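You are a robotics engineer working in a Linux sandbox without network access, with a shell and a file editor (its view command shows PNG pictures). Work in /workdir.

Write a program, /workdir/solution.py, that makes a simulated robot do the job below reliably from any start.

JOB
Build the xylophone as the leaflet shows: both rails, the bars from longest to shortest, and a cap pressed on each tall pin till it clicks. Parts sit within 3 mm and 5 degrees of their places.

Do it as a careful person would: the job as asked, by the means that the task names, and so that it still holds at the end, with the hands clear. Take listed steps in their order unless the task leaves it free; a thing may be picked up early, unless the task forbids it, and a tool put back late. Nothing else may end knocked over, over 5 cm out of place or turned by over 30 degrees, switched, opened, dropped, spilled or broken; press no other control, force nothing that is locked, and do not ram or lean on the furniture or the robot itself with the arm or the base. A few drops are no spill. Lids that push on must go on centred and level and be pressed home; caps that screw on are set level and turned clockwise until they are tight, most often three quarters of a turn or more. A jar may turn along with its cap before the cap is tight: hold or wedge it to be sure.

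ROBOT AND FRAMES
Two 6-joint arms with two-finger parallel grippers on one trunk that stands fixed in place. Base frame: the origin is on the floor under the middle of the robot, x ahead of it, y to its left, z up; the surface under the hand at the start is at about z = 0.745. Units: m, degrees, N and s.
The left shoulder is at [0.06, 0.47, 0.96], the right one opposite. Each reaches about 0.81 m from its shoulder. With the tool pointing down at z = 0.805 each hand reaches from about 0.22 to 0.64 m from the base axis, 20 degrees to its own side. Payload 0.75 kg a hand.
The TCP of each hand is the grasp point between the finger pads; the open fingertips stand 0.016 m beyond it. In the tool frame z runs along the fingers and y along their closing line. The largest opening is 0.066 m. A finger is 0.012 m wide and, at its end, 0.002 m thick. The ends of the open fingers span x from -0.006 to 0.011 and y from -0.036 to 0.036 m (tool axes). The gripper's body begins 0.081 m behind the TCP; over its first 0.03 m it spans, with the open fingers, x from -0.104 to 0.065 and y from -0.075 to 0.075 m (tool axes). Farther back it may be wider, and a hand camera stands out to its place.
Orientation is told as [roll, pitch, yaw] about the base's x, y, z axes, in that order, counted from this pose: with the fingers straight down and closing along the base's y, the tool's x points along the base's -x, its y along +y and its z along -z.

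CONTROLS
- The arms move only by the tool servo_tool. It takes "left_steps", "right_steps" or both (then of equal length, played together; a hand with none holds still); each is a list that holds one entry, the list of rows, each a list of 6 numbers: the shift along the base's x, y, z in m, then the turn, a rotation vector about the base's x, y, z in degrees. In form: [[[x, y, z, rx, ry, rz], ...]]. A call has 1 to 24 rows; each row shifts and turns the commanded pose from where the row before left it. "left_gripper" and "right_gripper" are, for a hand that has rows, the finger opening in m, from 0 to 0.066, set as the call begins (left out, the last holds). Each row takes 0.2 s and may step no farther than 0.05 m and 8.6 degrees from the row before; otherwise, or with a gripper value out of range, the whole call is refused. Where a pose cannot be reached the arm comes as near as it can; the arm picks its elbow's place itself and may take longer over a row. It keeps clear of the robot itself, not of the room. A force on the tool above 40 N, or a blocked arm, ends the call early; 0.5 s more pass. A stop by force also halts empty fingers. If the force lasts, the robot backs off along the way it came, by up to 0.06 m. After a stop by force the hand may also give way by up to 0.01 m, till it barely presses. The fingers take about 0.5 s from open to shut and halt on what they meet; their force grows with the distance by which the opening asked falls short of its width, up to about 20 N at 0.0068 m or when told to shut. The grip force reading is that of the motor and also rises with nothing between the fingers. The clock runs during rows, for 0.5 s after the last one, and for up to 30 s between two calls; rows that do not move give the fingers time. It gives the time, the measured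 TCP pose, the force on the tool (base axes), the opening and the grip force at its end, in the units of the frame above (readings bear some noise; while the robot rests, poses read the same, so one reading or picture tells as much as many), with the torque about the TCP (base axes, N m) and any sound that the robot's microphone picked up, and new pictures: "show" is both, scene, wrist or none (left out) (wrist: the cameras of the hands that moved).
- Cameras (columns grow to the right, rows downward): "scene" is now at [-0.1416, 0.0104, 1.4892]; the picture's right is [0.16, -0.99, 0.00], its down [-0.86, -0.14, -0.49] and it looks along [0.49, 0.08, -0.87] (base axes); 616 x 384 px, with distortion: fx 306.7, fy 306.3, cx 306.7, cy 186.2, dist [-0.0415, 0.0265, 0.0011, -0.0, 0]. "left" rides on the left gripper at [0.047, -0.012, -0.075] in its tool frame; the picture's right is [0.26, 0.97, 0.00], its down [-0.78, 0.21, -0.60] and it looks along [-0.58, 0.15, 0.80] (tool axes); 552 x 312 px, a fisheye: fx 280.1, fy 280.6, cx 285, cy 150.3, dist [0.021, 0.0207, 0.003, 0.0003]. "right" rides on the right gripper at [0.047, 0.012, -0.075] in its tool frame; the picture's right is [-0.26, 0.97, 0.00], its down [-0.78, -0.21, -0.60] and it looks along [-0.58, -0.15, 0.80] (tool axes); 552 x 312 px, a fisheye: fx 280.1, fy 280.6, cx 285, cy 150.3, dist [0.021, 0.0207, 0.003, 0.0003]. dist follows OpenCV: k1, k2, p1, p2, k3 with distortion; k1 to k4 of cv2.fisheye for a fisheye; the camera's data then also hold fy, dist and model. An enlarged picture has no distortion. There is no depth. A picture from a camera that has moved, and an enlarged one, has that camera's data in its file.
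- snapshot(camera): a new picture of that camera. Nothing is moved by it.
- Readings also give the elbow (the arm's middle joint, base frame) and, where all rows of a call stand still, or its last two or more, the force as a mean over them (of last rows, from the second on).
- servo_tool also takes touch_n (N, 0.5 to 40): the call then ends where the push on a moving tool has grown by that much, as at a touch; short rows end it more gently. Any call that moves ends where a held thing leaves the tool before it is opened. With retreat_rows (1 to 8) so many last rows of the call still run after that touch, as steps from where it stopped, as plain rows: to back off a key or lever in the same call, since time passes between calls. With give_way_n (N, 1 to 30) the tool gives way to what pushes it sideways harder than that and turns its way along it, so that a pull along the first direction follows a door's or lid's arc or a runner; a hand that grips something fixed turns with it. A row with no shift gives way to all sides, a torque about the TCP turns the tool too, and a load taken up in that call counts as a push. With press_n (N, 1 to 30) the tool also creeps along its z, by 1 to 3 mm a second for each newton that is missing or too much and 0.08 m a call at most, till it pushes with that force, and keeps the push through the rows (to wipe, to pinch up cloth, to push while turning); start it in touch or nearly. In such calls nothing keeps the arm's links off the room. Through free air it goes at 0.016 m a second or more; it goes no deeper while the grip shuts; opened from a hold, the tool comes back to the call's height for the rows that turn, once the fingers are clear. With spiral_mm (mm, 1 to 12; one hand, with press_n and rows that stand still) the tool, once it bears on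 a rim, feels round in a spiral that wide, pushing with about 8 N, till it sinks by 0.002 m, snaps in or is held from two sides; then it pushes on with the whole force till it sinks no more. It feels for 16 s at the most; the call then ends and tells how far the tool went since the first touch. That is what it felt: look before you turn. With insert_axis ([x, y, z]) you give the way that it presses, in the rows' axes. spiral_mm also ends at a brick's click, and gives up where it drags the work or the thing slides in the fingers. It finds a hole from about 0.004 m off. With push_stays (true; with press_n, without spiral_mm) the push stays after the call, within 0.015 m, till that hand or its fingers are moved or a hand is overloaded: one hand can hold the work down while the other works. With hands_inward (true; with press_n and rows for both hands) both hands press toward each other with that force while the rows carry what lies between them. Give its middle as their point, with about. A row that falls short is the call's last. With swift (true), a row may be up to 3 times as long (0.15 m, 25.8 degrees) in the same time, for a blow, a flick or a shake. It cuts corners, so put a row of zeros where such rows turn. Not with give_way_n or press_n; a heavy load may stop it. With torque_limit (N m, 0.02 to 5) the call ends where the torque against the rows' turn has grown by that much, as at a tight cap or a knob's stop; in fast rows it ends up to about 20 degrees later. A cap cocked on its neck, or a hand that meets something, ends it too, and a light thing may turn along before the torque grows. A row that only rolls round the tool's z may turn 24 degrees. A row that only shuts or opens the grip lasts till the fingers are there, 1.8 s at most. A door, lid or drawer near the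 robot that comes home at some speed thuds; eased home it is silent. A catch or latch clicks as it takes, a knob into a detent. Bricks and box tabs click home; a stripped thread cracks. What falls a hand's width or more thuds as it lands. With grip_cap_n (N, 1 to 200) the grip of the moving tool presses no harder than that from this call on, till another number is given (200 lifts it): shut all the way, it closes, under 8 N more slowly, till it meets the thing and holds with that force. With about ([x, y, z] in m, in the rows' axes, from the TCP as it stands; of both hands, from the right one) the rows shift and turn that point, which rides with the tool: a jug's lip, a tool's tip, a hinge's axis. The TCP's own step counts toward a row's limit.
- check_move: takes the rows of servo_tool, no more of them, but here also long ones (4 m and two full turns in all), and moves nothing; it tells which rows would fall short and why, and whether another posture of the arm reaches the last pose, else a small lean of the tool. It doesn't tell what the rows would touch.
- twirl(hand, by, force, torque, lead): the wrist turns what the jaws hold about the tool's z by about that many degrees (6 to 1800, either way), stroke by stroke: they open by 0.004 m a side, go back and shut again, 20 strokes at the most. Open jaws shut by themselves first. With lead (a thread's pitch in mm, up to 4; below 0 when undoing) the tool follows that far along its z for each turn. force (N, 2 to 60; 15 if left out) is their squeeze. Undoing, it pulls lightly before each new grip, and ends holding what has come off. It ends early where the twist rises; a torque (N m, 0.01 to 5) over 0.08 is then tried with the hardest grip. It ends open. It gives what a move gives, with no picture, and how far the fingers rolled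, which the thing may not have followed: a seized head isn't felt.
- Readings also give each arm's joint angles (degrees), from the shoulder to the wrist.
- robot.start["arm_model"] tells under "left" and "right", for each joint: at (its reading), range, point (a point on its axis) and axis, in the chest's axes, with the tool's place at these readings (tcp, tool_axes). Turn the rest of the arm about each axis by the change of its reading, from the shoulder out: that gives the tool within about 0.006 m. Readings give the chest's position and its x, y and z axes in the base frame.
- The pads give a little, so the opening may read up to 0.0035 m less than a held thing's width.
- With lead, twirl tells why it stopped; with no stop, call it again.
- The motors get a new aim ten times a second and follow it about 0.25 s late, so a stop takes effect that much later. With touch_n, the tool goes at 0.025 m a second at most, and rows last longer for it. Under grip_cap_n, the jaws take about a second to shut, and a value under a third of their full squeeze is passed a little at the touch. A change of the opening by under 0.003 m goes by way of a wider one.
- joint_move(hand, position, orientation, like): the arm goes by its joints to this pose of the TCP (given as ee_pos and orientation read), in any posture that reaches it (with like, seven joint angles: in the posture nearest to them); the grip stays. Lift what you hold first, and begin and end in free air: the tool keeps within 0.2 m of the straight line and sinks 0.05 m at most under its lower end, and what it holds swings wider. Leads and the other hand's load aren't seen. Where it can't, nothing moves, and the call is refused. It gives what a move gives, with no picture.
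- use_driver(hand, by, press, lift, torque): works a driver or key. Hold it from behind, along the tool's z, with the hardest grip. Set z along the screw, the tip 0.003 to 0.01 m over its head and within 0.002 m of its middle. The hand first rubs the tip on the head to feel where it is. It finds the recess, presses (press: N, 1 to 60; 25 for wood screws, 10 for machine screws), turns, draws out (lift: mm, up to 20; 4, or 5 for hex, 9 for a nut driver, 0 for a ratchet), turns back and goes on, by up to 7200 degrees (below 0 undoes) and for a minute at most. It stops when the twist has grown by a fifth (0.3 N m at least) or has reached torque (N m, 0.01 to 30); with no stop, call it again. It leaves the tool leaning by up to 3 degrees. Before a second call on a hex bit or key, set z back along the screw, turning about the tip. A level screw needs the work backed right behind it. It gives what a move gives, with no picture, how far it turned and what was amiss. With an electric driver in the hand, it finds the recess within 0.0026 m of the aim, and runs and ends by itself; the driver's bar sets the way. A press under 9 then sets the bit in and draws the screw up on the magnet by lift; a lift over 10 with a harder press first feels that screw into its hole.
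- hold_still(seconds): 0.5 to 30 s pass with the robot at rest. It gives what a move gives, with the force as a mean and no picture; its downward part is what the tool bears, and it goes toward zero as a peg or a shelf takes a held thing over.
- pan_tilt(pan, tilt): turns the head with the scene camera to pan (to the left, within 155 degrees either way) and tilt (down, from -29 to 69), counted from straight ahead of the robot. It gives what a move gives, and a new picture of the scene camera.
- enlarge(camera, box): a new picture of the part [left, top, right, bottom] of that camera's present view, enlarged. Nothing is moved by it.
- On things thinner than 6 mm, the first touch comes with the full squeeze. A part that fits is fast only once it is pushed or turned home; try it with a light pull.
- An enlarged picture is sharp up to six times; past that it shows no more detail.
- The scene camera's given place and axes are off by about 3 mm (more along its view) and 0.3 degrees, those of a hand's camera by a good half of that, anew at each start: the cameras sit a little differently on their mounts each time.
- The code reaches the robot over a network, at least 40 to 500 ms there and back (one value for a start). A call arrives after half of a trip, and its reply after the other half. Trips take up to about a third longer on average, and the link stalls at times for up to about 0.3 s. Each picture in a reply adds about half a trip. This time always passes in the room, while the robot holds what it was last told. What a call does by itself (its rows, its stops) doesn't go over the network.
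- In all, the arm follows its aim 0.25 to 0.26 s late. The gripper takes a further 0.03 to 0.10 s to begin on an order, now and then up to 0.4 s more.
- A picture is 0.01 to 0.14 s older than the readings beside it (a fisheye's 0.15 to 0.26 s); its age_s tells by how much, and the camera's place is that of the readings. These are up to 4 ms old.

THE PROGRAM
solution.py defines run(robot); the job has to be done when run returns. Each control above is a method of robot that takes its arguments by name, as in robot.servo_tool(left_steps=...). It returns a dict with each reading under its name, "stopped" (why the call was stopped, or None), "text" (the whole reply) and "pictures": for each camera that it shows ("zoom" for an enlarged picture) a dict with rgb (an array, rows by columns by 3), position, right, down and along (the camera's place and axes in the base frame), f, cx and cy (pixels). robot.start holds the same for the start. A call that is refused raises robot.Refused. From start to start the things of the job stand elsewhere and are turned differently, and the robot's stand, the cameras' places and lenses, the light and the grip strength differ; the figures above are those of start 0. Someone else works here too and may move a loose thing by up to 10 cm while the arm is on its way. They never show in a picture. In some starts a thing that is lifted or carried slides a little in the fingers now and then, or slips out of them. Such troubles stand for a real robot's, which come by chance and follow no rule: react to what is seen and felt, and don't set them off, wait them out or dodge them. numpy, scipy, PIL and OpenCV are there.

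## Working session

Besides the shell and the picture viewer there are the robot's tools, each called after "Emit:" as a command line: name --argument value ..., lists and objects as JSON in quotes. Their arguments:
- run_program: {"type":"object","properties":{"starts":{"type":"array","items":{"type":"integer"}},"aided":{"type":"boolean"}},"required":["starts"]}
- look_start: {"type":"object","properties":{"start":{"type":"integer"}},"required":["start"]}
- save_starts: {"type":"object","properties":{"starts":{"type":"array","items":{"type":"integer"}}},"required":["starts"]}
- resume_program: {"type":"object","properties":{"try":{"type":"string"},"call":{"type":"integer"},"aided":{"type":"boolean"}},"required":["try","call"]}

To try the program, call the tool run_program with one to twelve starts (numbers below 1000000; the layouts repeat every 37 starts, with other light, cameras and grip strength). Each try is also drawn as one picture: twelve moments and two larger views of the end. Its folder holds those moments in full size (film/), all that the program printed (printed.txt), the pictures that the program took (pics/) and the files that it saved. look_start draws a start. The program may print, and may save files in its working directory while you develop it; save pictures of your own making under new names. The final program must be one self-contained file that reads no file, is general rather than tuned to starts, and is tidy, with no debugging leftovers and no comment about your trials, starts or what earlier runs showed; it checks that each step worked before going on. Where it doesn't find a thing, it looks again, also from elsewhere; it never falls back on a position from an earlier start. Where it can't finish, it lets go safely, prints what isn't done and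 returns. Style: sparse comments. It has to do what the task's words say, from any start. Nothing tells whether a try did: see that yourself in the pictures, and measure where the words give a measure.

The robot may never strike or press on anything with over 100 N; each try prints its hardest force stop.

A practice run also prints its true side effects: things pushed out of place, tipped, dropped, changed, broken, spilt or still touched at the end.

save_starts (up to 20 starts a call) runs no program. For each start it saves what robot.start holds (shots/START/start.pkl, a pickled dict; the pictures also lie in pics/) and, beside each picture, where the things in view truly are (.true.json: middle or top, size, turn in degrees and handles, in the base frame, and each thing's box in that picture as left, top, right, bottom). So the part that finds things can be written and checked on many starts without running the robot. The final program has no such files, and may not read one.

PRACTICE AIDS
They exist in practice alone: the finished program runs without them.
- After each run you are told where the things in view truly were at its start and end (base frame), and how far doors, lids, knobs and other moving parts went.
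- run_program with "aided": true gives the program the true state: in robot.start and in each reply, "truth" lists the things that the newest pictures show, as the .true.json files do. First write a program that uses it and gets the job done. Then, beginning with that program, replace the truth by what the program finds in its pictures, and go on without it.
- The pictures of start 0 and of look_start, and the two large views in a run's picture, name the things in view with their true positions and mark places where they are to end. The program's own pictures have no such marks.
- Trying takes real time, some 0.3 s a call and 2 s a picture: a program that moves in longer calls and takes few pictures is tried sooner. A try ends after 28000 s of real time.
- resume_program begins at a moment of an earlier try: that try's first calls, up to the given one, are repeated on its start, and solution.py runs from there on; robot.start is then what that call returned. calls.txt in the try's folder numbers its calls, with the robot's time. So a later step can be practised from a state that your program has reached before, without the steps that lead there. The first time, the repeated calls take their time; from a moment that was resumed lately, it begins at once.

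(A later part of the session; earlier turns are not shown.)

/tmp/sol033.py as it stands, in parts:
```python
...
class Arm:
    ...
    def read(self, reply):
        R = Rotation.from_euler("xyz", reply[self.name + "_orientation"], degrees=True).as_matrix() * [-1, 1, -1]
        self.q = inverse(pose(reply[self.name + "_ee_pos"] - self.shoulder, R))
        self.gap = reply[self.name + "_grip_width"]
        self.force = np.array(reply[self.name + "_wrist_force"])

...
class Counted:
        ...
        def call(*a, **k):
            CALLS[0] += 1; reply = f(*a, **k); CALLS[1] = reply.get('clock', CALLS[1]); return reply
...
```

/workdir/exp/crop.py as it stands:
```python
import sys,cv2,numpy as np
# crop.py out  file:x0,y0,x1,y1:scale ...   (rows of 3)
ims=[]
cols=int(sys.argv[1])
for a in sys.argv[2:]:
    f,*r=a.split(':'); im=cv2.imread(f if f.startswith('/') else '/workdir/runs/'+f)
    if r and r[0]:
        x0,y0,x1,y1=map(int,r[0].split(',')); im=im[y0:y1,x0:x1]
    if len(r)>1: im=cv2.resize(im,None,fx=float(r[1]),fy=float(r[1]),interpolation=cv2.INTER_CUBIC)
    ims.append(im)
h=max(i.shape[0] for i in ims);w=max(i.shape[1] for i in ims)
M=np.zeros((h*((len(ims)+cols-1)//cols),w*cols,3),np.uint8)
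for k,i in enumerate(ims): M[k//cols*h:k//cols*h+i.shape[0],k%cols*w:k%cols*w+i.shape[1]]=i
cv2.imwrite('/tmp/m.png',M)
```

```bash
cd /workdir; cat > /tmp/a.py <<'EOF'
import re,glob,numpy as np
rows=[]
for d in sorted(glob.glob('runs/03[1-3]_start*')):
    try: L=open(d+'/log.txt').read().split('MOVE ')[1:]; lead=[l.split() for l in open(d+'/lead.txt')]
    except: continue
    cs=[int(re.search(r'call(\d+)',m)[1]) for m in L]+[10**6]
    for m,a,b in zip(L,cs,cs[1:]):
        h=m.split('\n')[0]
        if 'to seat' not in h: continue
        q=[(float(l[12]),float(l[11]),np.hypot(float(l[16]),float(l[17]))) for l in lead if a<int(l[2])<=b and l[3]=='1']
        if not q: continue
        kind='bar' if h.startswith('bar') else 'cap' if 'cap' in h[:6] else h.split()[1]
        hov=[float(x) for x in re.findall(r'hover ([\d.]+)',m)]
        rows.append((kind,q[0][0],min(x[0] for x in q),max(x[2] for x in q),m.count('thread'),m.count('sway'),max(hov+[0]),m.count('40 N'),'TROUBLE' in m,d[5:],h[:90]))
for k in ('bar','cap','maple','walnut'):
    R=[r for r in rows if r[0]==k]; print(k,len(R))
    for lo,hi in ((0,40),(40,50),(50,60),(60,70),(70,80),(80,90),(90,180)):
        S=[r for r in R if lo<=r[1]<hi]
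        if S: print('  q3',lo,hi,'n',len(S),'minq3 %.0f'%min(r[2] for r in S),'fmax %.0f'%max(r[3] for r in S),'threads %.2f'%np.mean([r[4] for r in S]),'sways %.2f'%np.mean([r[5] for r in S]),'hover max %.1f'%max(r[6] for r in S),'stops',sum(r[7] for r in S),'trouble',sum(r[8] for r in S))
for r in rows:
    if r[0]=='bar' and r[1]<62 or r[7] or r[6]>4: print(r)
EOF
python3 /tmp/a.py
```

```text
bar 195
  q3 0 40 n 7 minq3 30 fmax 26 threads 1.00 sways 1.00 hover max 2.6 stops 0 trouble 0
  q3 40 50 n 20 minq3 28 fmax 26 threads 1.25 sways 1.50 hover max 33.7 stops 26 trouble 1
  q3 50 60 n 19 minq3 32 fmax 21 threads 1.00 sways 1.11 hover max 4.1 stops 0 trouble 0
  q3 60 70 n 33 minq3 58 fmax 19 threads 1.03 sways 1.30 hover max 4.3 stops 0 trouble 0
  q3 70 80 n 36 minq3 69 fmax 16 threads 1.00 sways 1.14 hover max 3.5 stops 0 trouble 0
  q3 80 90 n 32 minq3 79 fmax 14 threads 1.00 sways 1.22 hover max 3.4 stops 0 trouble 0
  q3 90 180 n 48 minq3 89 fmax 14 threads 1.02 sways 1.17 hover max 3.5 stops 0 trouble 0
cap 177
  q3 0 40 n 2 minq3 34 fmax 22 threads 0.50 sways 0.00 hover max 2.6 stops 0 trouble 0
  q3 40 50 n 7 minq3 47 fmax 18 threads 1.00 sways 0.00 hover max 3.6 stops 0 trouble 0
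  q3 50 60 n 75 minq3 49 fmax 23 threads 0.97 sways 0.00 hover max 5.8 stops 0 trouble 4
  q3 60 70 n 17 minq3 60 fmax 15 threads 1.00 sways 0.00 hover max 3.0 stops 0 trouble 0
  q3 70 80 n 17 minq3 70 fmax 17 threads 0.94 sways 0.00 hover max 2.4 stops 0 trouble 2
  q3 80 90 n 27 minq3 68 fmax 16 threads 1.00 sways 0.00 hover max 3.0 stops 0 trouble 2
  q3 90 180 n 32 minq3 91 fmax 15 threads 0.97 sways 0.00 hover max 3.0 stops 1 trouble 2
maple 29
  q3 0 40 n 1 minq3 38 fmax 21 threads 1.00 sways 0.00 hover max 1.4 stops 0 trouble 0
  q3 40 50 n 14 minq3 42 fmax 26 threads 1.00 sways 0.00 hover max 3.3 stops 0 trouble 0
  q3 50 60 n 8 minq3 50 fmax 21 threads 1.12 sways 0.12 hover max 3.0 stops 0 trouble 0
  q3 60 70 n 4 minq3 61 fmax 22 threads 1.00 sways 0.00 hover max 3.7 stops 0 trouble 0
  q3 70 80 n 2 minq3 76 fmax 17 threads 1.00 sways 0.50 hover max 2.6 stops 0 trouble 0
walnut 29
  q3 50 60 n 2 minq3 56 fmax 18 threads 1.00 sways 0.00 hover max 1.2 stops 0 trouble 0
  q3 60 70 n 1 minq3 62 fmax 15 threads 1.00 sways 2.00 hover max 0.9 stops 0 trouble 0
  q3 70 80 n 19 minq3 71 fmax 23 threads 1.00 sways 0.26 hover max 2.8 stops 0 trouble 0
  q3 80 90 n 4 minq3 82 fmax 16 threads 1.00 sways 0.50 hover max 1.5 stops 0 trouble 0
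  q3 90 180 n 3 minq3 95 fmax 9 threads 1.00 sways 0.00 hover max 1.3 stops 0 trouble 0
('bar', 39.65, 36.51, np.float64(22.786399452304877), 1, 1, 1.85, 0, False, '031_start11', 'bar 4 left from 0.317,0.249,0.756 t0 to seat u-32 z9 l30 c1 gap38 call312 t604')
('bar', 57.58, 56.71, np.float64(17.605112893702216), 1, 1, 2.15, 0, False, '031_start11', 'bar 5 right from 0.392,-0.025,0.756 t0 to seat u-40 z9 l30 c0 gap38 call426 t809')
('bar', 49.24, 46.62, np.float64(11.947384651043926), 1, 1, 2.06, 0, False, '031_start11', 'bar 8 right from 0.320,-0.283,0.761 t3 to seat u34 z8 l10 c2 gap38 call564 t1052')
('bar', 49.62, 45.69, np.float64(23.108656386730924), 1, 2, 1.5, 0, False, '031_start17', 'bar 4 left from 0.433,0.271,0.756 t0 to seat u-42 z9 l30 c0 gap38 call387 t755')
('bar', 45.04, 44.19, np.float64(19.304144632694815), 2, 2, 3.01, 0, False, '031_start17', 'bar 5 right from 0.495,-0.279,0.768 t5 to seat u-40 z8 l10 c4 gap38 call518 t1005')
('bar', 51.89, 32.29, np.float64(18.445866745696716), 1, 1, 2.19, 0, False, '031_start17', 'bar 8 right from 0.487,-0.290,0.760 t1 to seat u34 z8 l10 c2 gap38 call661 t1270')
('bar', 37.24, 37.03, np.float64(11.260550608207398), 1, 1, 2.58, 0, False, '031_start8', 'bar 5 right from 0.548,-0.353,0.756 t0 to seat u-61 z9 l18 c5 gap38 call265 t397')
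('bar', 49.76, 46.81, np.float64(22.953866776645715), 1, 2, 3.1, 0, False, '031_start8', 'bar 6 right from 0.535,-0.063,0.799 t12 to seat u10 z9 l30 c4 gap38 call333 t509')
('cap', 94.12, 94.12, np.float64(14.11523999087511), 0, 0, 0, 1, True, '031_start8', 'a cap left from 0.489,0.136,0.809 t0 to seat u-2 z10 l30 c0 gap26 call553 t797')
('bar', 59.3, 58.02, np.float64(17.773013250431116), 1, 1, 1.43, 0, False, '032_start15', 'bar 2 left from 0.489,0.303,0.756 t0 to seat u-47 z9 l25 c1 gap38 call132 t239')
('bar', 44.04, 29.44, np.float64(26.224606765402605), 2, 6, 3.12, 0, False, '032_start15', 'bar 3 left from 0.538,0.227,0.756 t0 to seat u-44 z9 l30 c1 gap38 call162 t272')
('bar', 38.72, 36.69, np.float64(22.855415113272393), 1, 1, 2.31, 0, False, '032_start15', 'bar 4 left from 0.424,0.224,0.756 t0 to seat u-65 z9 l41 c4 gap38 call218 t373')
('bar', 34.39, 30.16, np.float64(23.35551326774901), 1, 1, 0.86, 0, False, '032_start16', 'bar 3 left from 0.593,0.413,0.754 t16 to seat u-44 z7 l0 c4 gap38 call175 t305')
('bar', 58.37, 58.37, np.float64(17.304623659588785), 1, 1, 2.47, 0, False, '032_start16', 'bar 4 left from 0.421,0.294,0.757 t1 to seat u-42 z9 l30 c0 gap38 call206 t350')
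('bar', 58.12, 57.43, np.float64(16.10279478848315), 1, 1, 2.39, 0, False, '032_start16', 'bar 5 right from 0.534,-0.279,0.756 t0 to seat u-40 z9 l30 c0 gap38 call238 t393')
('bar', 53.56, 52.26, np.float64(8.360023923410745), 1, 1, 1.57, 0, False, '032_start37', 'bar 4 left from 0.422,0.265,0.756 t0 to seat u-42 z9 l30 c0 gap38 call183 t333')
('cap', 52.92, 52.43, np.float64(9.217917335276988), 1, 0, 5.82, 0, False, '032_start37', 'a cap left from 0.304,0.026,0.756 t0 to seat u-2 z10 l30 c0 gap26 call556 t902')
('bar', 69.74, 68.22, np.float64(18.325119372053216), 1, 2, 4.31, 0, False, '032_start39', 'bar 3 left from 0.479,0.264,0.756 t0 to seat u-44 z9 l30 c1 gap38 call169 t304')
('bar', 56.44, 55.91, np.float64(19.147062437878038), 1, 1, 1.4, 0, False, '032_start39', 'bar 4 left from 0.423,0.390,0.754 t7 to seat u-42 z9 l30 c0 gap38 call200 t360')
('bar', 51.52, 50.74, np.float64(19.944924166313594), 1, 2, 1.06, 0, False, '032_start39', 'bar 5 right from 0.582,-0.397,0.756 t0 to seat u-40 z9 l18 c2 gap38 call225 t399')
('bar', 49.09, 46.01, np.float64(18.44017353497521), 1, 1, 0.81, 0, False, '032_start41', 'bar 4 left from 0.429,0.269,0.756 t0 to seat u-42 z9 l30 c0 gap38 call176 t365')
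('bar', 60.04, 58.85, np.float64(19.10235587565052), 1, 1, 0.84, 0, False, '032_start44', 'bar 4 left from 0.402,0.289,0.756 t0 to seat u-42 z9 l25 c1 gap38 call218 t376')
('bar', 54.74, 53.1, np.float64(17.041420128616043), 1, 1, 1.63, 0, False, '032_start44', 'bar 5 right from 0.523,-0.339,0.756 t0 to seat u-40 z9 l25 c1 gap38 call254 t439')
('bar', 36.26, 35.31, np.float64(26.280030441382674), 1, 1, 1.61, 0, False, '032_start45', 'bar 5 right from 0.538,-0.352,0.756 t0 to seat u-61 z9 l18 c4 gap38 call217 t418')
('bar', 61.59, 59.94, np.float64(15.06154042586614), 1, 1, 1.24, 0, False, '032_start45', 'bar 7 right from 0.539,-0.223,0.756 t0 to seat u-36 z9 l18 c1 gap38 call288 t548')
('cap', 51.82, 51.77, np.float64(16.311039206623224), 1, 0, 4.12, 0, False, '032_start45', 'a cap left from 0.311,0.019,0.756 t0 to seat u-2 z10 l30 c0 gap26 call530 t922')
('bar', 44.18, 44.18, np.float64(20.69033590834136), 1, 1, 0.9, 0, False, '032_start47', 'bar 5 right from 0.529,-0.228,0.756 t0 to seat u-40 z9 l41 c2 gap38 call210 t369')
('bar', 52.53, 52.53, np.float64(19.771696942852426), 1, 1, 4.12, 0, False, '032_start47', 'bar 6 right from 0.294,-0.117,0.756 t0 to seat u-38 z9 l30 c0 gap38 call257 t454')
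('bar', 56.12, 56.12, np.float64(2.9410882339705484), 1, 1, 1.3, 0, False, '032_start50', 'bar 2 left from 0.437,0.374,0.756 t0 to seat u47 z9 l30 c0 gap38 call128 t237')
('bar', 46.89, 46.89, np.float64(16.037767924496226), 1, 1, 1.02, 0, False, '032_start50', 'bar 3 left from 0.275,-0.013,0.756 t0 to seat u44 z9 l25 c1 gap38 call155 t269')
('bar', 42.95, 40.49, np.float64(12.738916751435344), 1, 1, 0.72, 0, False, '032_start50', 'bar 5 right from 0.672,-0.252,0.745 t0 to seat u-40 z9 l41 c2 gap38 call208 t329')
('bar', 56.65, 56.65, np.float64(3.1400636936215163), 1, 1, 0.99, 0, False, '032_start50', 'bar 6 right from 0.380,-0.204,0.756 t0 to seat u-38 z9 l30 c0 gap38 call247 t412')
('bar', 61.86, 60.49, np.float64(16.25423021862309), 2, 1, 1.48, 0, False, '032_start50', 'bar 7 right from 0.486,-0.205,0.756 t0 to seat u-36 z9 l18 c1 gap38 call279 t464')
('bar', 49.4, 49.4, np.float64(14.867750334196495), 1, 1, 1.49, 0, False, '032_start54', 'bar 4 left from 0.429,0.269,0.756 t0 to seat u-42 z9 l30 c0 gap38 call225 t446')
('bar', 56.4, 53.24, np.float64(9.654014708917737), 1, 1, 1.36, 0, False, '033_start38', 'bar 6 left from 0.429,0.133,0.756 t0 to seat u-38 z9 l30 c0 gap38 call413 t734')
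('bar', 36.67, 30.53, np.float64(20.541908382621124), 1, 1, 1.82, 0, False, '033_start38', 'bar 7 right from 0.653,-0.166,0.756 t1 to seat u-54 z9 l41 c5 gap38 call443 t778')
('bar', 41.99, 37.79, np.float64(19.402319448973103), 1, 1, 1.69, 0, False, '033_start38', 'bar 8 right from 0.532,-0.141,0.756 t0 to seat u-34 z9 l34 c1 gap38 call482 t830')
('bar', 52.24, 50.09, np.float64(20.827865949251738), 1, 1, 1.16, 0, False, '033_start40', 'bar 4 left from 0.485,0.319,0.756 t0 to seat u-42 z9 l30 c0 gap38 call246 t501')
('bar', 46.48, 44.69, np.float64(19.5816240388789), 1, 1, 2.04, 0, False, '033_start40', 'bar 5 right from 0.377,-0.348,0.756 t0 to seat u-40 z9 l38 c1 gap38 call277 t565')
('bar', 47.45, 46.66, np.float64(21.28497122384712), 1, 1, 1.36, 0, False, '033_start40', 'bar 6 right from 0.589,-0.381,0.750 t19 to seat u-38 z9 l25 c3 gap38 call305 t620')
('bar', 45.34, 45.34, np.float64(23.676359517459602), 1, 1, 3.38, 0, False, '033_start42', 'bar 4 left from 0.325,0.248,0.756 t0 to seat u-42 z9 l25 c1 gap38 call219 t368')
('bar', 60.57, 59.74, np.float64(19.180198122021576), 1, 2, 2.31, 0, False, '033_start43', 'bar 4 left from 0.470,0.314,0.756 t0 to seat u-42 z9 l30 c0 gap38 call251 t451')
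('bar', 49.52, 46.98, np.float64(13.495184326269872), 1, 1, 0.55, 0, False, '033_start43', 'bar 5 left from 0.533,-0.016,0.794 t0 to seat u-30 z9 l38 c2 gap38 call308 t538')
('bar', 47.71, 27.59, np.float64(24.40184419260151), 4, 3, 33.66, 26, True, '033_start47', 'bar 3 left from 0.364,0.396,0.768 t0 to seat u44 z8 l10 c2 gap38 call186 t321')
('bar', 41.4, 39.77, np.float64(21.5176671598015), 1, 2, 0.8, 0, False, '033_start47', 'bar 5 right from 0.529,-0.228,0.756 t0 to seat u-40 z9 l41 c2 gap38 call327 t553')
('bar', 54.85, 54.85, np.float64(1.3), 1, 1, 1.02, 0, False, '033_start47', 'bar 6 right from 0.294,-0.117,0.756 t0 to seat u-38 z9 l30 c0 gap38 call375 t646')
('bar', 50.19, 48.32, np.float64(21.340337391897066), 1, 1, 1.09, 0, False, '033_start76', 'bar 4 left from 0.521,0.210,0.756 t1 to seat u-42 z9 l30 c0 gap38 call239 t435')
('bar', 46.96, 43.62, np.float64(19.807321878537742), 1, 1, 1.35, 0, False, '033_start76', 'bar 5 right from 0.574,-0.402,0.756 t0 to seat u-40 z9 l18 c4 gap38 call293 t528')
('bar', 54.12, 49.12, np.float64(18.873261509341727), 1, 2, 3.32, 0, False, '033_start78', 'bar 4 left from 0.417,0.273,0.756 t0 to seat u-42 z9 l30 c0 gap38 call261 t486')
('bar', 60.66, 60.06, np.float64(15.955249919697279), 1, 1, 2.72, 0, False, '033_start81', 'bar 4 left from 0.376,0.269,0.756 t0 to seat u-42 z9 l30 c0 gap38 call318 t578')
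('bar', 61.98, 61.97, np.float64(15.326447729333761), 1, 1, 0.85, 0, False, '033_start81', 'bar 5 right from 0.538,-0.341,0.756 t0 to seat u-40 z9 l30 c0 gap38 call346 t624')
('bar', 61.71, 59.26, np.float64(15.80506248010428), 1, 1, 0.8, 0, False, '033_start82', 'bar 4 left from 0.413,0.369,0.756 t0 to seat u-42 z9 l25 c1 gap38 call258 t489')
('bar', 39.58, 35.86, np.float64(23.70337528707673), 1, 1, 1.32, 0, False, '033_start82', 'bar 5 right from 0.535,-0.349,0.756 t0 to seat u-61 z9 l18 c5 gap38 call285 t545')
('bar', 55.88, 53.73, np.float64(18.22361105818493), 1, 1, 0.72, 0, False, '033_start87', 'bar 2 left from 0.481,0.351,0.756 t0 to seat u47 z9 l30 c0 gap38 call143 t242')
('bar', 41.58, 41.3, np.float64(15.566630977832038), 1, 1, 2.65, 0, False, '033_start87', 'bar 5 right from 0.452,-0.238,0.768 t0 to seat u-40 z9 l38 c2 gap38 call291 t484')
('bar', 57.99, 57.99, np.float64(15.864425612041552), 1, 1, 1.09, 0, False, '033_start87', 'bar 6 right from 0.379,-0.204,0.756 t0 to seat u-38 z9 l30 c0 gap38 call319 t546')
('bar', 44.7, 44.7, np.float64(7.310950690573696), 1, 0, 1.04, 0, False, '033_start91', 'bar 2 left from 0.540,0.084,0.794 t0 to seat u47 z7 l0 c3 gap38 call242 t463')
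```

```bash
cd /workdir; grep -nE "MOVE|TROUBLE|DROP|!!|DONE|FAILED|END|no route|cut short|survey |look around|lump|aside|pulled" runs/033_start48/log.txt | cut -c1-170 | head -40; ls runs/033_start48/*.gz; grep -n "pic .* survey" runs/033_start48/log.txt
```

```text
3:survey 18 loose; 8 caps []
5:MOVE the maple rail right from 0.419,-0.023,0.756 t1 to seat u-91 z9 l30 c0 gap30 call13 t14
25:DROP the maple rail 8 9 [599.7 -37.0 803.9]
26:TROUBLE test drop
28:survey 17 loose; 8 caps ['the maple rail']
42:look around 17 loose; 8 caps
47:look around 17 loose; 8 caps
52:look around 17 loose; 8 caps
57:look around 17 loose; 8 caps
62:look around 17 loose; 8 caps
67:look around 17 loose; 8 caps
72:look around 17 loose; 8 caps
77:look around 17 loose; 8 caps
79:TROUBLE the next part is not found or not in reach
81:survey 17 loose; 8 caps ['the maple rail']
85:look around 17 loose; 8 caps
90:look around 17 loose; 8 caps
95:look around 17 loose; 8 caps
100:look around 17 loose; 8 caps
105:look around 17 loose; 8 caps
110:look around 17 loose; 8 caps
115:look around 17 loose; 8 caps
120:look around 17 loose; 8 caps
122:TROUBLE the next part is not found or not in reach
124:survey 17 loose; 8 caps ['the maple rail']
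128:look around 17 loose; 8 caps
133:look around 17 loose; 8 caps
138:look around 17 loose; 8 caps
143:look around 17 loose; 8 caps
148:look around 17 loose; 8 caps
153:look around 17 loose; 8 caps
158:look around 17 loose; 8 caps
163:look around 17 loose; 8 caps
165:TROUBLE the next part is not found or not in reach
167:survey 17 loose; 8 caps ['the maple rail']
171:look around 17 loose; 8 caps
176:look around 17 loose; 8 caps
181:look around 17 loose; 8 caps
186:look around 17 loose; 8 caps
191:look around 17 loose; 8 caps
runs/033_start48/state0013.gz
runs/033_start48/state0038.gz
runs/033_start48/state0051.gz
runs/033_start48/state0112.gz
runs/033_start48/state0161.gz
runs/033_start48/state0210.gz
runs/033_start48/state0260.gz
runs/033_start48/state0310.gz
runs/033_start48/state0359.gz
4:  pic 1 survey
29:  pic 7 survey
82:  pic 19 survey
125:  pic 28 survey
168:  pic 37 survey
211:  pic 46 survey
254:  pic 55 survey
297:  pic 64 survey
```

```bash
cd /workdir; cat src/f_survey.py
```

```text
# ---------------------------------------------------------------- finding the parts

RIM = 3.5 * MM
LEVELS = (MAT + BASE_H + PAD_TOP + BAR_H, MAT + BASE_H, MAT + BAR_H, MAT, TABLE)
SHARP = 1400.0
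SHEET = np.array([-1200, -350]), (2400, 750)


def stitch(tiles):
    corner, size = SHEET
    sheet = np.zeros((size[1], size[0], 3), np.uint8)
    for tile in tiles:
        k = SHARP / tile["f"]
        M = np.c_[k * np.eye(2), -k * np.array([tile["cx"], tile["cy"]]) - corner]
        cv2.warpAffine(np.ascontiguousarray(tile["rgb"][..., :3]), M, size, sheet, cv2.INTER_LINEAR, cv2.BORDER_TRANSPARENT)
    return View({**tiles[-1], "rgb": sheet, "f": SHARP, "cx": -corner[0], "cy": -corner[1]})


def panorama(robot, tilt):
    """One sharp picture of the whole table, pieced together from enlarged ones of the head camera."""
    pic = robot.pan_tilt(pan=0, tilt=tilt)["pictures"]["scene"]
    size, tiles = np.array(pic["rgb"].shape[1::-1]), []
    for v in (-160, 205):
        for u in (-885, -295, 295, 885):
            d = np.array([u, v]) / SHARP
            middle = np.array([pic["cx"], pic["cy"]]) + pic["f"] * d * np.polyval([*pic["dist"][1::-1], 1], d @ d)
            box = np.clip(middle + np.array([[-0.5], [0.5]]) * size * pic["f"] / SHARP, 0, size)
            tiles.append(robot.enlarge(camera="scene", box=[int(round(b)) for b in box.ravel()])["pictures"]["zoom"])
    return stitch(tiles)


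def opened(mask, radius):
    return cv2.morphologyEx(mask.astype(np.uint8), cv2.MORPH_OPEN, disc(radius))


def blobs(mask, least):
    """The places of the cells of each connected patch larger than least (m2), the largest first."""
    count, labels, stats, _ = cv2.connectedComponentsWithStats(mask.astype(np.uint8))
    order = sorted(range(1, count), key=lambda k: -stats[k, 4])
    return [np.argwhere(labels == k) * CELL + CORNER for k in order if stats[k, 4] * CELL ** 2 > least]


def rectangle(P):
    """Middle, heading of the long side, length and width of the smallest rectangle round the points."""
    middle, (a, b), angle = cv2.minAreaRect(P.astype(np.float32))
    return np.array(middle), angle * DEG + (np.pi / 2 if a < b else 0), max(a, b), min(a, b)


def strip(P, width):
    """The strip of that width that holds most points: its middle, heading, length and which points."""
    best = (-1,)
    for yaw in np.arange(180) * DEG:
        v = P @ [-np.sin(yaw), np.cos(yaw)]
        k = int(width / MM)
        counts = np.convolve(np.bincount(((v - v.min()) / MM).astype(int)), np.r_[np.ones(k), -np.ones(4)])
        if counts.max() > best[0]:
            best = (counts.max(), yaw, v, v.min() + (counts.argmax() + 1 - k / 2) * MM)
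    _, yaw, v, level = best
    held = np.abs(v - level) < width / 2
    along, across = np.array([np.cos(yaw), np.sin(yaw)]), np.array([-np.sin(yaw), np.cos(yaw)])
    u = P[np.abs(v - level) < width / 3] @ along if np.any(np.abs(v - level) < width / 3) else P[held] @ along
    return along * (u.min() + u.max()) / 2 + across * v[held].mean(), yaw, np.ptp(u), np.abs(v - level) < 0.8 * width


def resting(part, T, ground):
    """T lowered and tipped till the part lies on the ground."""
    corners = apply(T, part.body) - T[:3, 3]
    P = corners[np.argsort(corners[:, 2])[:len(corners) // 2]]
    P = np.vstack([P, (P[:, None] + P[None]).reshape(-1, 3) / 2])
    middle = P.mean(0)
    heights = ground.height(P + T[:3, 3], 0)
    plane = linprog([1, 0, 0], -np.c_[np.ones(len(P)), (P - middle)[:, :2]], -heights, bounds=[(0, 2), (-0.9, 0.9), (-0.9, 0.9)]).x
    R = rot(np.cross(EZ, unit([-plane[1], -plane[2], 1])))
    return pose([*(T[:2, 3] + middle[:2]), plane[0]]) @ pose(-R @ middle, R @ T[:3, :3])


class Search:
    """Looks for parts in one picture, through maps of it as seen from above."""

    def __init__(self, view):
        self.view, self.known = view, []

    def above(self, img, z):
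        at = np.moveaxis(np.indices(CELLS), 0, -1) * CELL + CORNER
        uv = self.view.project(np.dstack([at, np.full(CELLS, z)]))
        near = self.view.inside(uv) & (at[..., 0] > 0.2) & (at[..., 0] < 0.8)
        return self.view.sample(img, uv) * near.reshape(CELLS + (1,) * (img.ndim - 2))

    def free(self, mask, z, kinds=None):
        """The mask from above, without the known things (of those kinds)."""
        taken = self.view.hidden.copy()
        for kind, V in self.known:
            if kinds is None or kind in kinds:
                self.view.paint(taken, V)
        return self.above((mask * (cv2.dilate(taken, np.ones((7, 7))) == 0)).astype(np.float32), z) > 0.5

    def take(self, T, shapes):
        for kind, V in moved(inv(self.view.T) @ T, shapes):
            self.known.append((kind, V))
            if kind == "red":
                self.view.paint(self.view.backdrop, V)

    def lay(self, T, shapes, sigma, reach=(14, 9, 5, 3, 2)):
        fit = fit_pose(self.view, inv(self.view.T) @ T, shapes, sigma, reach)
        fit.T = self.view.T @ fit.C
        return fit

    def lifted(self, xy, z, new_z):
        """The point seen at xy on the level z, if it lies on the level new_z instead."""
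        return self.view.on_plane(self.view.project(np.r_[xy, z]), new_z)

    def mat(self):
        """The pose and size of the mat's felt."""
        colours = np.dstack(tints(self.above(self.view.img, MAT)))
        (x0, y0), (x1, y1) = cells(np.array([[0.33, -0.35], [0.6, 0.35]]))
        inner = colours[x0:x1, y0:y1].reshape(-1, 3)
        usual = np.median(inner[inner[:, 0] <= np.percentile(inner[:, 0], 40)], 0)
        mask = opened(np.linalg.norm((colours - usual) / [0.02, 0.028, 0.9], axis=2) < 1, 4 * MM)
        patches = blobs(mask, 0.02)
        if not patches:
            raise Trouble("the mat is not in sight")
        middle, yaw, length, depth = rectangle(patches[0])
        T, size = flat([*middle, MAT], wrap(2 * yaw - np.pi) / 2), np.array([depth, length])
        C = inv(self.view.T) @ T
        X, _, uv, weight, _ = find_edges(self.view, C, outline(self.view, C, felt_shapes(size)), 9)
        seen, sides = apply(inv(T), self.view.on_plane(uv, MAT)), np.outer([-0.5, 0.5], size)
        for (end, axis), side in np.ndenumerate(sides.copy()):
            on = (weight > 0.3) & (np.abs(X[:, axis] - side) < 0.1 * MM)
            sides[end, axis] = np.median(seen[on, axis]) if on.sum() > 8 else side
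        return T @ pose([*sides.mean(0), 0]), sides[1] - sides[0]

    def base(self, mat, size, shapes):
        rg, warm, _ = tints(self.above(self.view.img, MAT + BASE_H))
        on_mat = np.zeros(CELLS, np.float32)
        raise_to(on_mat, apply(mat, block(0, 0, 0, 0, *size - 0.015)))
        wood = cv2.morphologyEx(((warm > 0.035) * (on_mat > 0)).astype(np.uint8), cv2.MORPH_CLOSE, disc(4 * MM))
        fits = []
        for P in blobs(opened(wood, 0.035), 0.02):
            middle, yaw, _, _ = rectangle(P)
            for turn in (-90, 90, -93, 93, -87, 87):
                T = flat([*middle, MAT], yaw + turn * DEG)
                fits.append(self.lay(T, shapes, [0.02, 0.02, 0.02, 0.1 * DEG, 0.1 * DEG, 0.1], (24, 14, 9, 5, 3, 2)))
        return max(fits, key=Fit.worth, default=None)

    def lying(self, part, middle, z, R, ground):
        """Fits a part that was seen about middle on the level z, turned like R, in each way that it may rest there."""
        half = min(part.size[2], RAIL_H) / 2
        at = lambda floor: pose(self.lifted(middle, z, floor + np.ptp(part.body @ R[2]) / 2) - R[:, 2] * half, R)
        under = apply(at(MAT), part.body)
        floors = np.unique(ground.height(np.vstack([under + d for d in ring(0, 0, 0, 0.008, 4)]), 0).round(3))
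        starts = [(at(floor), 0) for floor in floors[:4]]
        if len(floors) > 1:
            across = np.cross(EZ, R[:, 0]) * 0.005
            rests = [shifted(resting(part, shifted(at((floors[0] + floors[-1]) / 2), k * across), ground), -k * across) for k in (-2, -1, 0, 1, 2)]
            rests += [turned(at(floors[0] + 0.008), roll * DEG * R[:, 0], at(floors[0] + 0.008 + half)[:3, 3]) for roll in (-35, 35)]
            starts += [(T, 1) for T in rests if T[2, :3] @ R[2] < 0.999]
        fits = []
        for T, tipped in starts:
            upright = np.abs(R[2, 1:]) > 0.5
            sigma = np.r_[0.01, np.where(upright, (0.5 + 2 * tipped) * MM, 0.01), (1 + 14 * tipped) * DEG, np.where(upright, 0.1, 0.3 * DEG)]
            for reach in ((14, 9, 5), (7, 4, 3, 2)):
                fit = self.lay(T, part.shapes, sigma, reach)
                level = pose(fit.T[:3, 3], rot(EZ * wrap(heading(fit.T[:3, 0]) - heading(R[:, 0]))) @ R)
                rest = resting(part, level, ground)
                T = turned(fit.T, tipped * (rest[2, 0] - fit.T[2, 0]) * np.cross(R[:, 0], EZ), fit.T[:3, 3])
            fit.doubt = abs(rest[2, 3] - fit.T[2, 3]) / 0.05 + abs(rest[2, 0] - fit.T[2, 0]) / 3
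            fits.append(fit)
        return max(fits, key=Fit.worth)

    def dropped(self, T, part, ground):
        """T moved along the line of sight till the part touches the ground."""
        ray = unit(T[:3, 3] - self.view.T[:3, 3])
        steps = np.arange(-0.07, 0.07, MM)[:, None] * ray / -ray[2]
        room = ground.room(apply(T, part.body) + steps[:, None], 0)
        return shifted(T, steps[np.argmax(room < 0.5 * MM)])

    def tumbled(self, part, middle, z, R, ground):
        """Fits a part that may lean on something, in any attitude near R."""
        half, fits = EZ * min(part.size[2], RAIL_H) / 2, []
        for roll, pitch in product((0, -25, 25, -55, 55, 90) if part.kind == "bar" else (0, -25, 25), (0, -8, 8, -19, 19)):
            T = pose(np.r_[middle, z], rot(np.cross(EZ, R[:, 0]) * pitch * DEG) @ R @ rot(EX * roll * DEG)) @ pose(-half)
            for far in (8 * MM, 4 * MM):
                fit = locate(self.view, self.dropped(T, part, ground), part.shapes, half, np.r_[[6 * MM] * 3, 12 * DEG, 5 * DEG, 5 * DEG], far)
                T = fit.T
            fit.doubt = 0.04 + np.linalg.norm(self.dropped(T, part, ground) - T) / 0.1
            fits.append(fit)
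        return max(fits, key=Fit.worth)

    def any_way(self, bar, middle, z, yaw, ground):
        """Fits a bar that does not lie plainly flat: it may also stand on its edge or lean."""
        R = rot(EZ * yaw)
        return max(self.lying(bar, middle, z, R @ rot(EX * np.pi / 2), ground), self.tumbled(bar, middle, z, R, ground), key=Fit.worth)

    def rails(self, rails, ground):
        rg, warm, lum = tints(self.view.img)
        z = MAT + RAIL_H
        mat = np.median(self.above(lum, MAT)[np.abs(ground.z - MAT) < MM])
        for mask in (rg < -0.11, (warm > 0.27) & (rg < 0.15)):
            P = np.argwhere(self.free(mask, z, ("green", "brass", "dowel", *WOODS))) * CELL + CORNER
            for _ in range(3):
                if len(P) < 12 or all(rail.T is not None for rail in rails):
                    break
                middle, yaw, _, held = strip(P, 0.016)
                P = P[~held]
                fits = []
                for roll in (0, np.pi / 2, -np.pi / 2):
                    R = rot(EZ * yaw) @ rot(EX * roll)
                    centre = self.lifted(middle, z, MAT + 0.009 + 0.011 * R[2, 2]) - 0.011 * R[:, 2]
                    wood = self.view.sample(lum, self.view.project(centre + np.outer(np.arange(-2, 3) * PITCH, R[:, 0]))[None])
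                    rail = rails[int(np.median(wood) < mat)]
                    if rail.T is None:
                        fits.append((self.lying(rail, centre[:2], centre[2], R, ground), rail, centre, R))
                if fits and not any(entry[0].good(0.6, 80) for entry in fits):
                    fits += [(self.tumbled(rail, centre[:2], centre[2], R, ground), rail) for _, rail, centre, R in fits]
                fit, rail = max(fits, key=lambda entry: entry[0].worth(), default=(None, None))[:2]
                if fit and fit.good(0.5, 80):
                    rail.T, rail.sure = fit.T, fit.worth() > 0.7
                    self.take(rail.T, rail.shapes)

    def bars(self, bars, ground):
        z, found = MAT + BAR_H / 2, []
        for P in blobs(opened(self.free(tints(self.view.img)[0] > 0.18, z, ["red"]), 4 * MM), 0.001):
            while len(P) * CELL ** 2 > 0.001 and bars:
                middle, yaw, length, held = strip(P, 0.032)
                P = P[~held]
                near = [bar for bar in bars if abs(bar.size[0] - length) < 0.035]
                fits = {bar: self.lying(bar, middle, z, rot(EZ * yaw), ground) for bar in near}
                if not any(fit.worth() > 0.62 and fit.kinds.get("hole", 0) > 0.3 for fit in fits.values()):
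                    fits = {bar: max(fit, self.any_way(bar, middle, z, yaw, ground), key=Fit.worth) for bar, fit in fits.items()}
                if any(fit.good(0.45, 30) for fit in fits.values()):
                    found.append(fits)
        worth = np.array([[fits[bar].worth() if bar in fits else 0 for bar in bars] for fits in found]).reshape(len(found), len(bars))
        for row, column in zip(*linear_sum_assignment(-worth)):
            if worth[row, column] > 0:
                bars[column].T, bars[column].sure = found[row][bars[column]].T, worth[row, column] > 0.7 and found[row][bars[column]].T[2, 2] > 0.7
                self.take(bars[column].T, bars[column].shapes)

    def crossing(self, bar, ground, allowed):
        """Finds a bar that lies partly on others, where its outline holds the most red that they do not account for."""
        z, red, options = MAT + BAR_H / 2, tints(self.view.img)[0] > 0.18, []
        bare = cv2.morphologyEx(self.free(red, z, []).astype(np.uint8), cv2.MORPH_CLOSE, disc(6 * MM)) == 0
        gain = (opened(self.free(red, z, ["red"]) & allowed, 2 * MM) - 1.5 * bare).astype(np.float32)
        for yaw in np.arange(0, 180, 3) * DEG:
            corners = np.round(apply(flat(0, yaw), bar.body)[:, 1::-1] / CELL + 50).astype(np.int32)
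            score = cv2.filter2D(gain, -1, cv2.fillConvexPoly(np.zeros((101, 101), np.float32), cv2.convexHull(corners), 1))
            options.append((score.max() * CELL ** 2, yaw, np.unravel_index(score.argmax(), CELLS)))
        area, yaw, at = max(options)
        if area > 0.0003:
            middle = np.array(at) * CELL + CORNER
            fit = max(self.lying(bar, middle, z, rot(EZ * yaw), ground), self.any_way(bar, middle, z, yaw, ground), key=Fit.worth)
            say("  crossing", bar.name, area * 1e6, fit.share, fit.count, fit.doubt, fit.kinds)  #DBG
            if fit.good(0.5, 20) and fit.kinds.get("red", 0) > 0.5:
                bar.T, bar.sure = fit.T, False
                self.take(bar.T, bar.shapes)

    def caps(self, ground, allowed):
        """Dark lumps with a cap's size and outline, the plainest first: how plain each is, and its middle."""
        z, half = MAT + 0.002, EZ * CAP_H / 2
        rg, _, lum = tints(self.above(self.view.img, z))
        core = cv2.blur(lum, (5, 5))
        steps = np.round(ring(0, 0, 0, 0.015)[:, :2] / CELL).astype(int)
        around = np.sort([np.roll(cv2.blur(lum, (2, 2)), step, (0, 1)) for step in steps], axis=0)[5]
        grey = (np.abs(cv2.blur(rg, (4, 4))) < 0.06) & (cv2.erode(lum, disc(0.02)) > np.log(13))
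        score = (around - core) * grey * allowed * self.free(1, z, ("black", "walnut"))
        turns = [np.eye(3)] + [rot(EZ * yaw * DEG) @ rot(EY * np.pi / 2) for yaw in range(0, 360, 45)]
        out = []
        while len(out) < 32 and score.max() > 0.35:
            peak = np.unravel_index(score.argmax(), CELLS)
            dark = np.argwhere(lum < (core[peak] + around[peak]) / 2)
            seen = dark[np.linalg.norm(dark - peak, axis=1) * CELL < 0.012].mean(0) * CELL + CORNER
            under = [ground.height(self.lifted(seen, z, level + CAP_R), 0.004) - level for level in LEVELS]
            level = next(level for level, h in zip(LEVELS, under) if -2 * MM < h < (0.009 if level > MAT else 1))
            fits = []
            for R, far in product(turns, (2, 5)):
                if not any(fit.worth() > 0.8 or (len(fits) > 5 and score[peak] < 0.55) for fit in fits):
                    T = pose(self.lifted(seen, z, level + CAP_R) - R @ half, R)
                    fits.append(locate(self.view, T, cap_shapes(), half, spans(far, 0.1), far * MM))
            fit = max(fits, key=Fit.worth)
            middle = apply(fit.T, half)
            out.append((fit.worth() + min(score[peak], 1.6) / 4, self.lifted(middle[:2], middle[2], level + CAP_R)))
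            cv2.circle(score, (int(peak[1]), int(peak[0])), 7, 0, -1)
        return sorted(out, key=lambda lump: -lump[0])

    def covered(self, bar):
        """Whether a bar's place is still red all over, as when another one has fallen on it."""
        inner = self.view.project(apply(bar.T, lattice((-55, 55), (-8, 8), (4, 8))))
        return np.mean(tints(self.view.sample(self.view.img, inner[None]))[0] > 0.18) > 0.9


class Table:
    """What is known of the kit: where its parts lie and which are fitted."""

    def __init__(self):
        self.base = Part("base", "the base", base_shapes(), (0.147, 0.36, BASE_H))
        self.rails = [Part("rail", f"the {wood} rail", rail_shapes(wood), (RAIL_L, RAIL_W, PAD_TOP)) for wood in WOODS]
        self.bars = [Part("bar", f"bar {i + 1}", bar_shapes(i), (BAR_L[i], BAR_W, BAR_H)) for i in range(8)]
        self.seats = dict(zip(self.rails + self.bars, [*map(rail_place, WOODS), *map(bar_place, range(8))]))
        self.caps, self.ghosts = [], []
        self.floor = bare_floor()
        self.mat = self.mat_size = self.allowed = self.bounds = self.gain = self.head = None
        self.head_error = np.zeros(3)

    def parts(self):
        return [part for part in [self.base] + self.rails + self.bars + self.caps if part.T is not None]

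    def loose(self):
        return [part for part in self.parts()[1:] if part.on is None]

    def ground(self, *without):
        """What the hands have to keep clear of."""
        return Ground(self.floor if self.bounds is None else self.bounds, [part for part in self.parts() if part not in without])

    def supports(self):
        """What a loose part may lie on."""
        return Ground(self.floor, self.parts())

    def to_come(self):
        """Stand-ins for the rails and bars that are still to be fitted, in their seats."""
        return [Part(part.kind, part.name, part.shapes, part.size, self.base.T @ seat)
                for part, seat in self.seats.items() if part.on is None]

    def free_pins(self):
        taken = [cap.on[:3, 3] for cap in self.caps if cap.on is not None]
        return [T for T in map(cap_place, range(8)) if all(np.linalg.norm(T[:3, 3] - p) > 0.01 for p in taken)]

    def pin_under(self, part):
        """The free pin that a cap stands on, if any."""
        at = apply(inv(self.base.T), part.middle())
        return [T for T in self.free_pins() if part.kind == "cap" and np.linalg.norm(at - apply(T, EZ * CAP_H / 2)) < 0.006]

    def wanted(self):
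        """The parts in sight that may be fitted next."""
        due = [part for part in self.rails + self.bars if part.on is None][:1] or self.loose()
        return [part for part in due if part.T is not None]

    def undone(self):
        caps = len(self.free_pins())
        return [part.name for part in self.rails + self.bars if part.on is None] + [f"{caps} of the caps"] * (caps > 0)

    def seats_for(self, part):
        """A part's seat; for a cap, the free pin at its own end of the row."""
        if part.kind != "cap":
            return [self.seats[part]]
        return self.pin_under(part) or [self.free_pins()[0 if part.T[1, 3] > 0 else -1]]

    def move_base(self, T):
        self.base.T = flat([*T[:2, 3], MAT], heading(T[:3, 0]))
        for part in self.rails + self.bars + self.caps:
            if part.on is not None:
                part.T = self.base.T @ part.on

    def assembly(self):
        """The shapes of the base and of what is fitted to it, the lowest first."""
        out = base_shapes([wood for wood, rail in zip(WOODS, self.rails) if rail.on is None])
        for rail in self.rails:
            out += [] if rail.on is None else moved(rail.on, rail.shapes)
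        for i, bar in enumerate(self.bars):
            if bar.on is not None:
                out += [*moved(bar.on, bar.shapes[:1]), ("brass", apply(cap_place(i), pin_tip()))]
        for cap in self.caps:
            out += [] if cap.on is None else moved(cap.on, cap.shapes)
        return out

    def scenery(self, but=None):
        loose = [shape for part in self.loose() if part is not but for shape in moved(part.T, part.shapes)]
        return moved(self.mat, felt_shapes(self.mat_size)) + moved(self.base.T, self.assembly()) + loose

    def first_look(self, view):
        """Finds the mat, and the head camera's error in height from the size of the base."""
        search = Search(view)
        fit = search.base(*search.mat(), self.assembly())
        if not (fit and fit.good(0.5, 60)):
            raise Trouble("the base is not in sight")
        self.head_error = view.T[:3, 2] * (MAT - fit.T[2, 3]) / view.T[2, 2]
        view.T = shifted(view.told, self.head_error)
        self.head = view.T[:3, 3]
        self.mat, self.mat_size = search.mat()
        depth, length = self.mat_size + 2 * RIM
        raise_to(self.floor, apply(self.mat, block(0, 0, 0, 0, depth, length)))
        # The leaflet leans back behind the mat.
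        self.bounds = self.floor.copy()
        for h in np.arange(0.01, 0.3, 0.01):
            raise_to(self.bounds, apply(self.mat, block(depth / 2 + 0.24 + h / 2, 0, 0, 0, 0.4, 0.52)) + EZ * (h - MAT + TABLE))
        self.allowed = np.zeros(CELLS, np.float32)
        raise_to(self.allowed, apply(self.mat, block(0.02, 0, 0, 0, depth + 0.17, length + 0.44)))
        self.allowed = (self.allowed > 0) & (self.bounds < TABLE + 0.035)

    def look(self, view, whole=True):
        """Finds the parts in a picture. In one of the whole table, what is not where it was is looked for anew."""
        search = Search(view)
        if whole:
            known = self.base.T is not None
            fit = search.lay(self.base.T, self.assembly(), [0.005, 0.005, MM, 0.1 * DEG, 0.1 * DEG, DEG]) if known else None
            if not (fit and fit.good(0.6, 60)):
                fit = search.base(self.mat, self.mat_size, self.assembly())
            if not (fit and fit.good(0.5, 60)):
                raise Trouble("the base is not in sight")
            self.move_base(fit.T)
        search.take(self.base.T, self.assembly())
        for part in self.loose():
            if whole and (part.kind == "cap" or not search.lay(part.T, part.shapes, spans(2, 1), (5, 3, 2)).good(0.72)):
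                part.T = part.T if part.kind == "bar" and part.sure and search.covered(part) else None
            if part.T is not None:
                search.take(part.T, part.shapes)
        search.rails(self.rails, self.supports())
        search.bars([bar for bar in self.bars if bar.T is None], self.supports())
        for bar in self.bars:
            if bar.T is None:
                search.crossing(bar, self.supports(), self.allowed)
        self.caps = [cap for cap in self.caps if cap.T is not None]
        for plainness, middle in search.caps(self.supports(), self.allowed):
            taken = [search.lifted(p[:2], p[2], middle[2]) for p in self.ghosts + [cap.middle() for cap in self.caps]]
            if plainness > (0.95 if len(self.caps) > 7 else 0.68 if whole else 0.88) and all(np.linalg.norm(middle - p) > 0.009 for p in taken):
                say("  lump", plainness, middle / MM) if plainness < 0.95 else None  #DBG
                self.caps.append(new_cap(pose(middle - EZ * CAP_H / 2)))
```

```bash
cd /workdir; python3 exp/crop.py 1 033_start48/d007.jpg:700,50,1700,650:1; sed -n 28,60p runs/033_start48/log.txt | cut -c1-150
```

```text
survey 17 loose; 8 caps ['the maple rail']
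  pic 7 survey
travel left 26 [1.2 1.2 1.6 0.0 -0.2 0.1]
fingers 0.95 97 [44.5 -11.4 -72.7]
orient 0.86 467 [4.0 -0.8 1.4 2.1 -0.4 -2.7] True [-0.5 0.4 -0.2 1.1 0.3 2.0] [2.6 -1.3 1.5]
  pic 8 orient
travel left 33 [-0.7 0.3 -0.1 0.1 0.4 -0.0]
orient 0.87 500 [0.5 -3.0 1.4 -0.4 -0.4 -0.7] True [-0.4 0.2 -0.6 0.8 0.7 2.7] [2.2 -1.5 -1.1]
  pic 9 orient
travel left 24 [0.5 0.3 -1.4 -0.0 -0.4 0.0]
orient 0.79 493 [1.0 -0.1 1.0 0.4 0.4 0.1] True [-0.4 0.1 -0.3 0.8 0.7 2.8] [3.2 -3.0 -0.3]
  pic 10 orient
travel left 13 [1.3 -1.8 -1.1 0.2 0.2 -0.2]
orient 0.77 384 [0.5 -0.6 -0.6 0.1 0.5 0.1] True
look around 17 loose; 8 caps
  pic 11 around
travel left 28 [-0.8 0.5 -0.7 -0.4 0.4 0.1]
travel right 28 [-1.8 3.0 -0.5 0.1 -0.2 -0.1]
orient 0.86 461 [-0.4 -2.0 -0.7 -0.1 0.6 -0.2] True
look around 17 loose; 8 caps
  pic 12 around
travel right 28 [-0.7 -1.1 0.4 0.5 0.0 -0.1]
travel left 26 [-0.5 -1.5 -1.9 0.3 -0.3 0.0]
orient 0.88 382 [-0.4 0.0 -0.9 -0.3 0.4 0.0] True
look around 17 loose; 8 caps
  pic 13 around
travel left 26 [-1.5 0.4 1.2 -0.0 0.3 0.3]
travel right 26 [-0.9 -0.4 -1.1 -0.0 0.1 -0.1]
orient 0.87 375 [0.8 -1.4 -1.4 0.0 0.5 0.0] True
look around 17 loose; 8 caps
  pic 14 around
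travel right 26 [-0.8 -0.3 -2.0 0.1 -0.1 -0.2]
travel left 28 [-1.1 -1.5 1.3 0.0 -0.1 -0.4]
```

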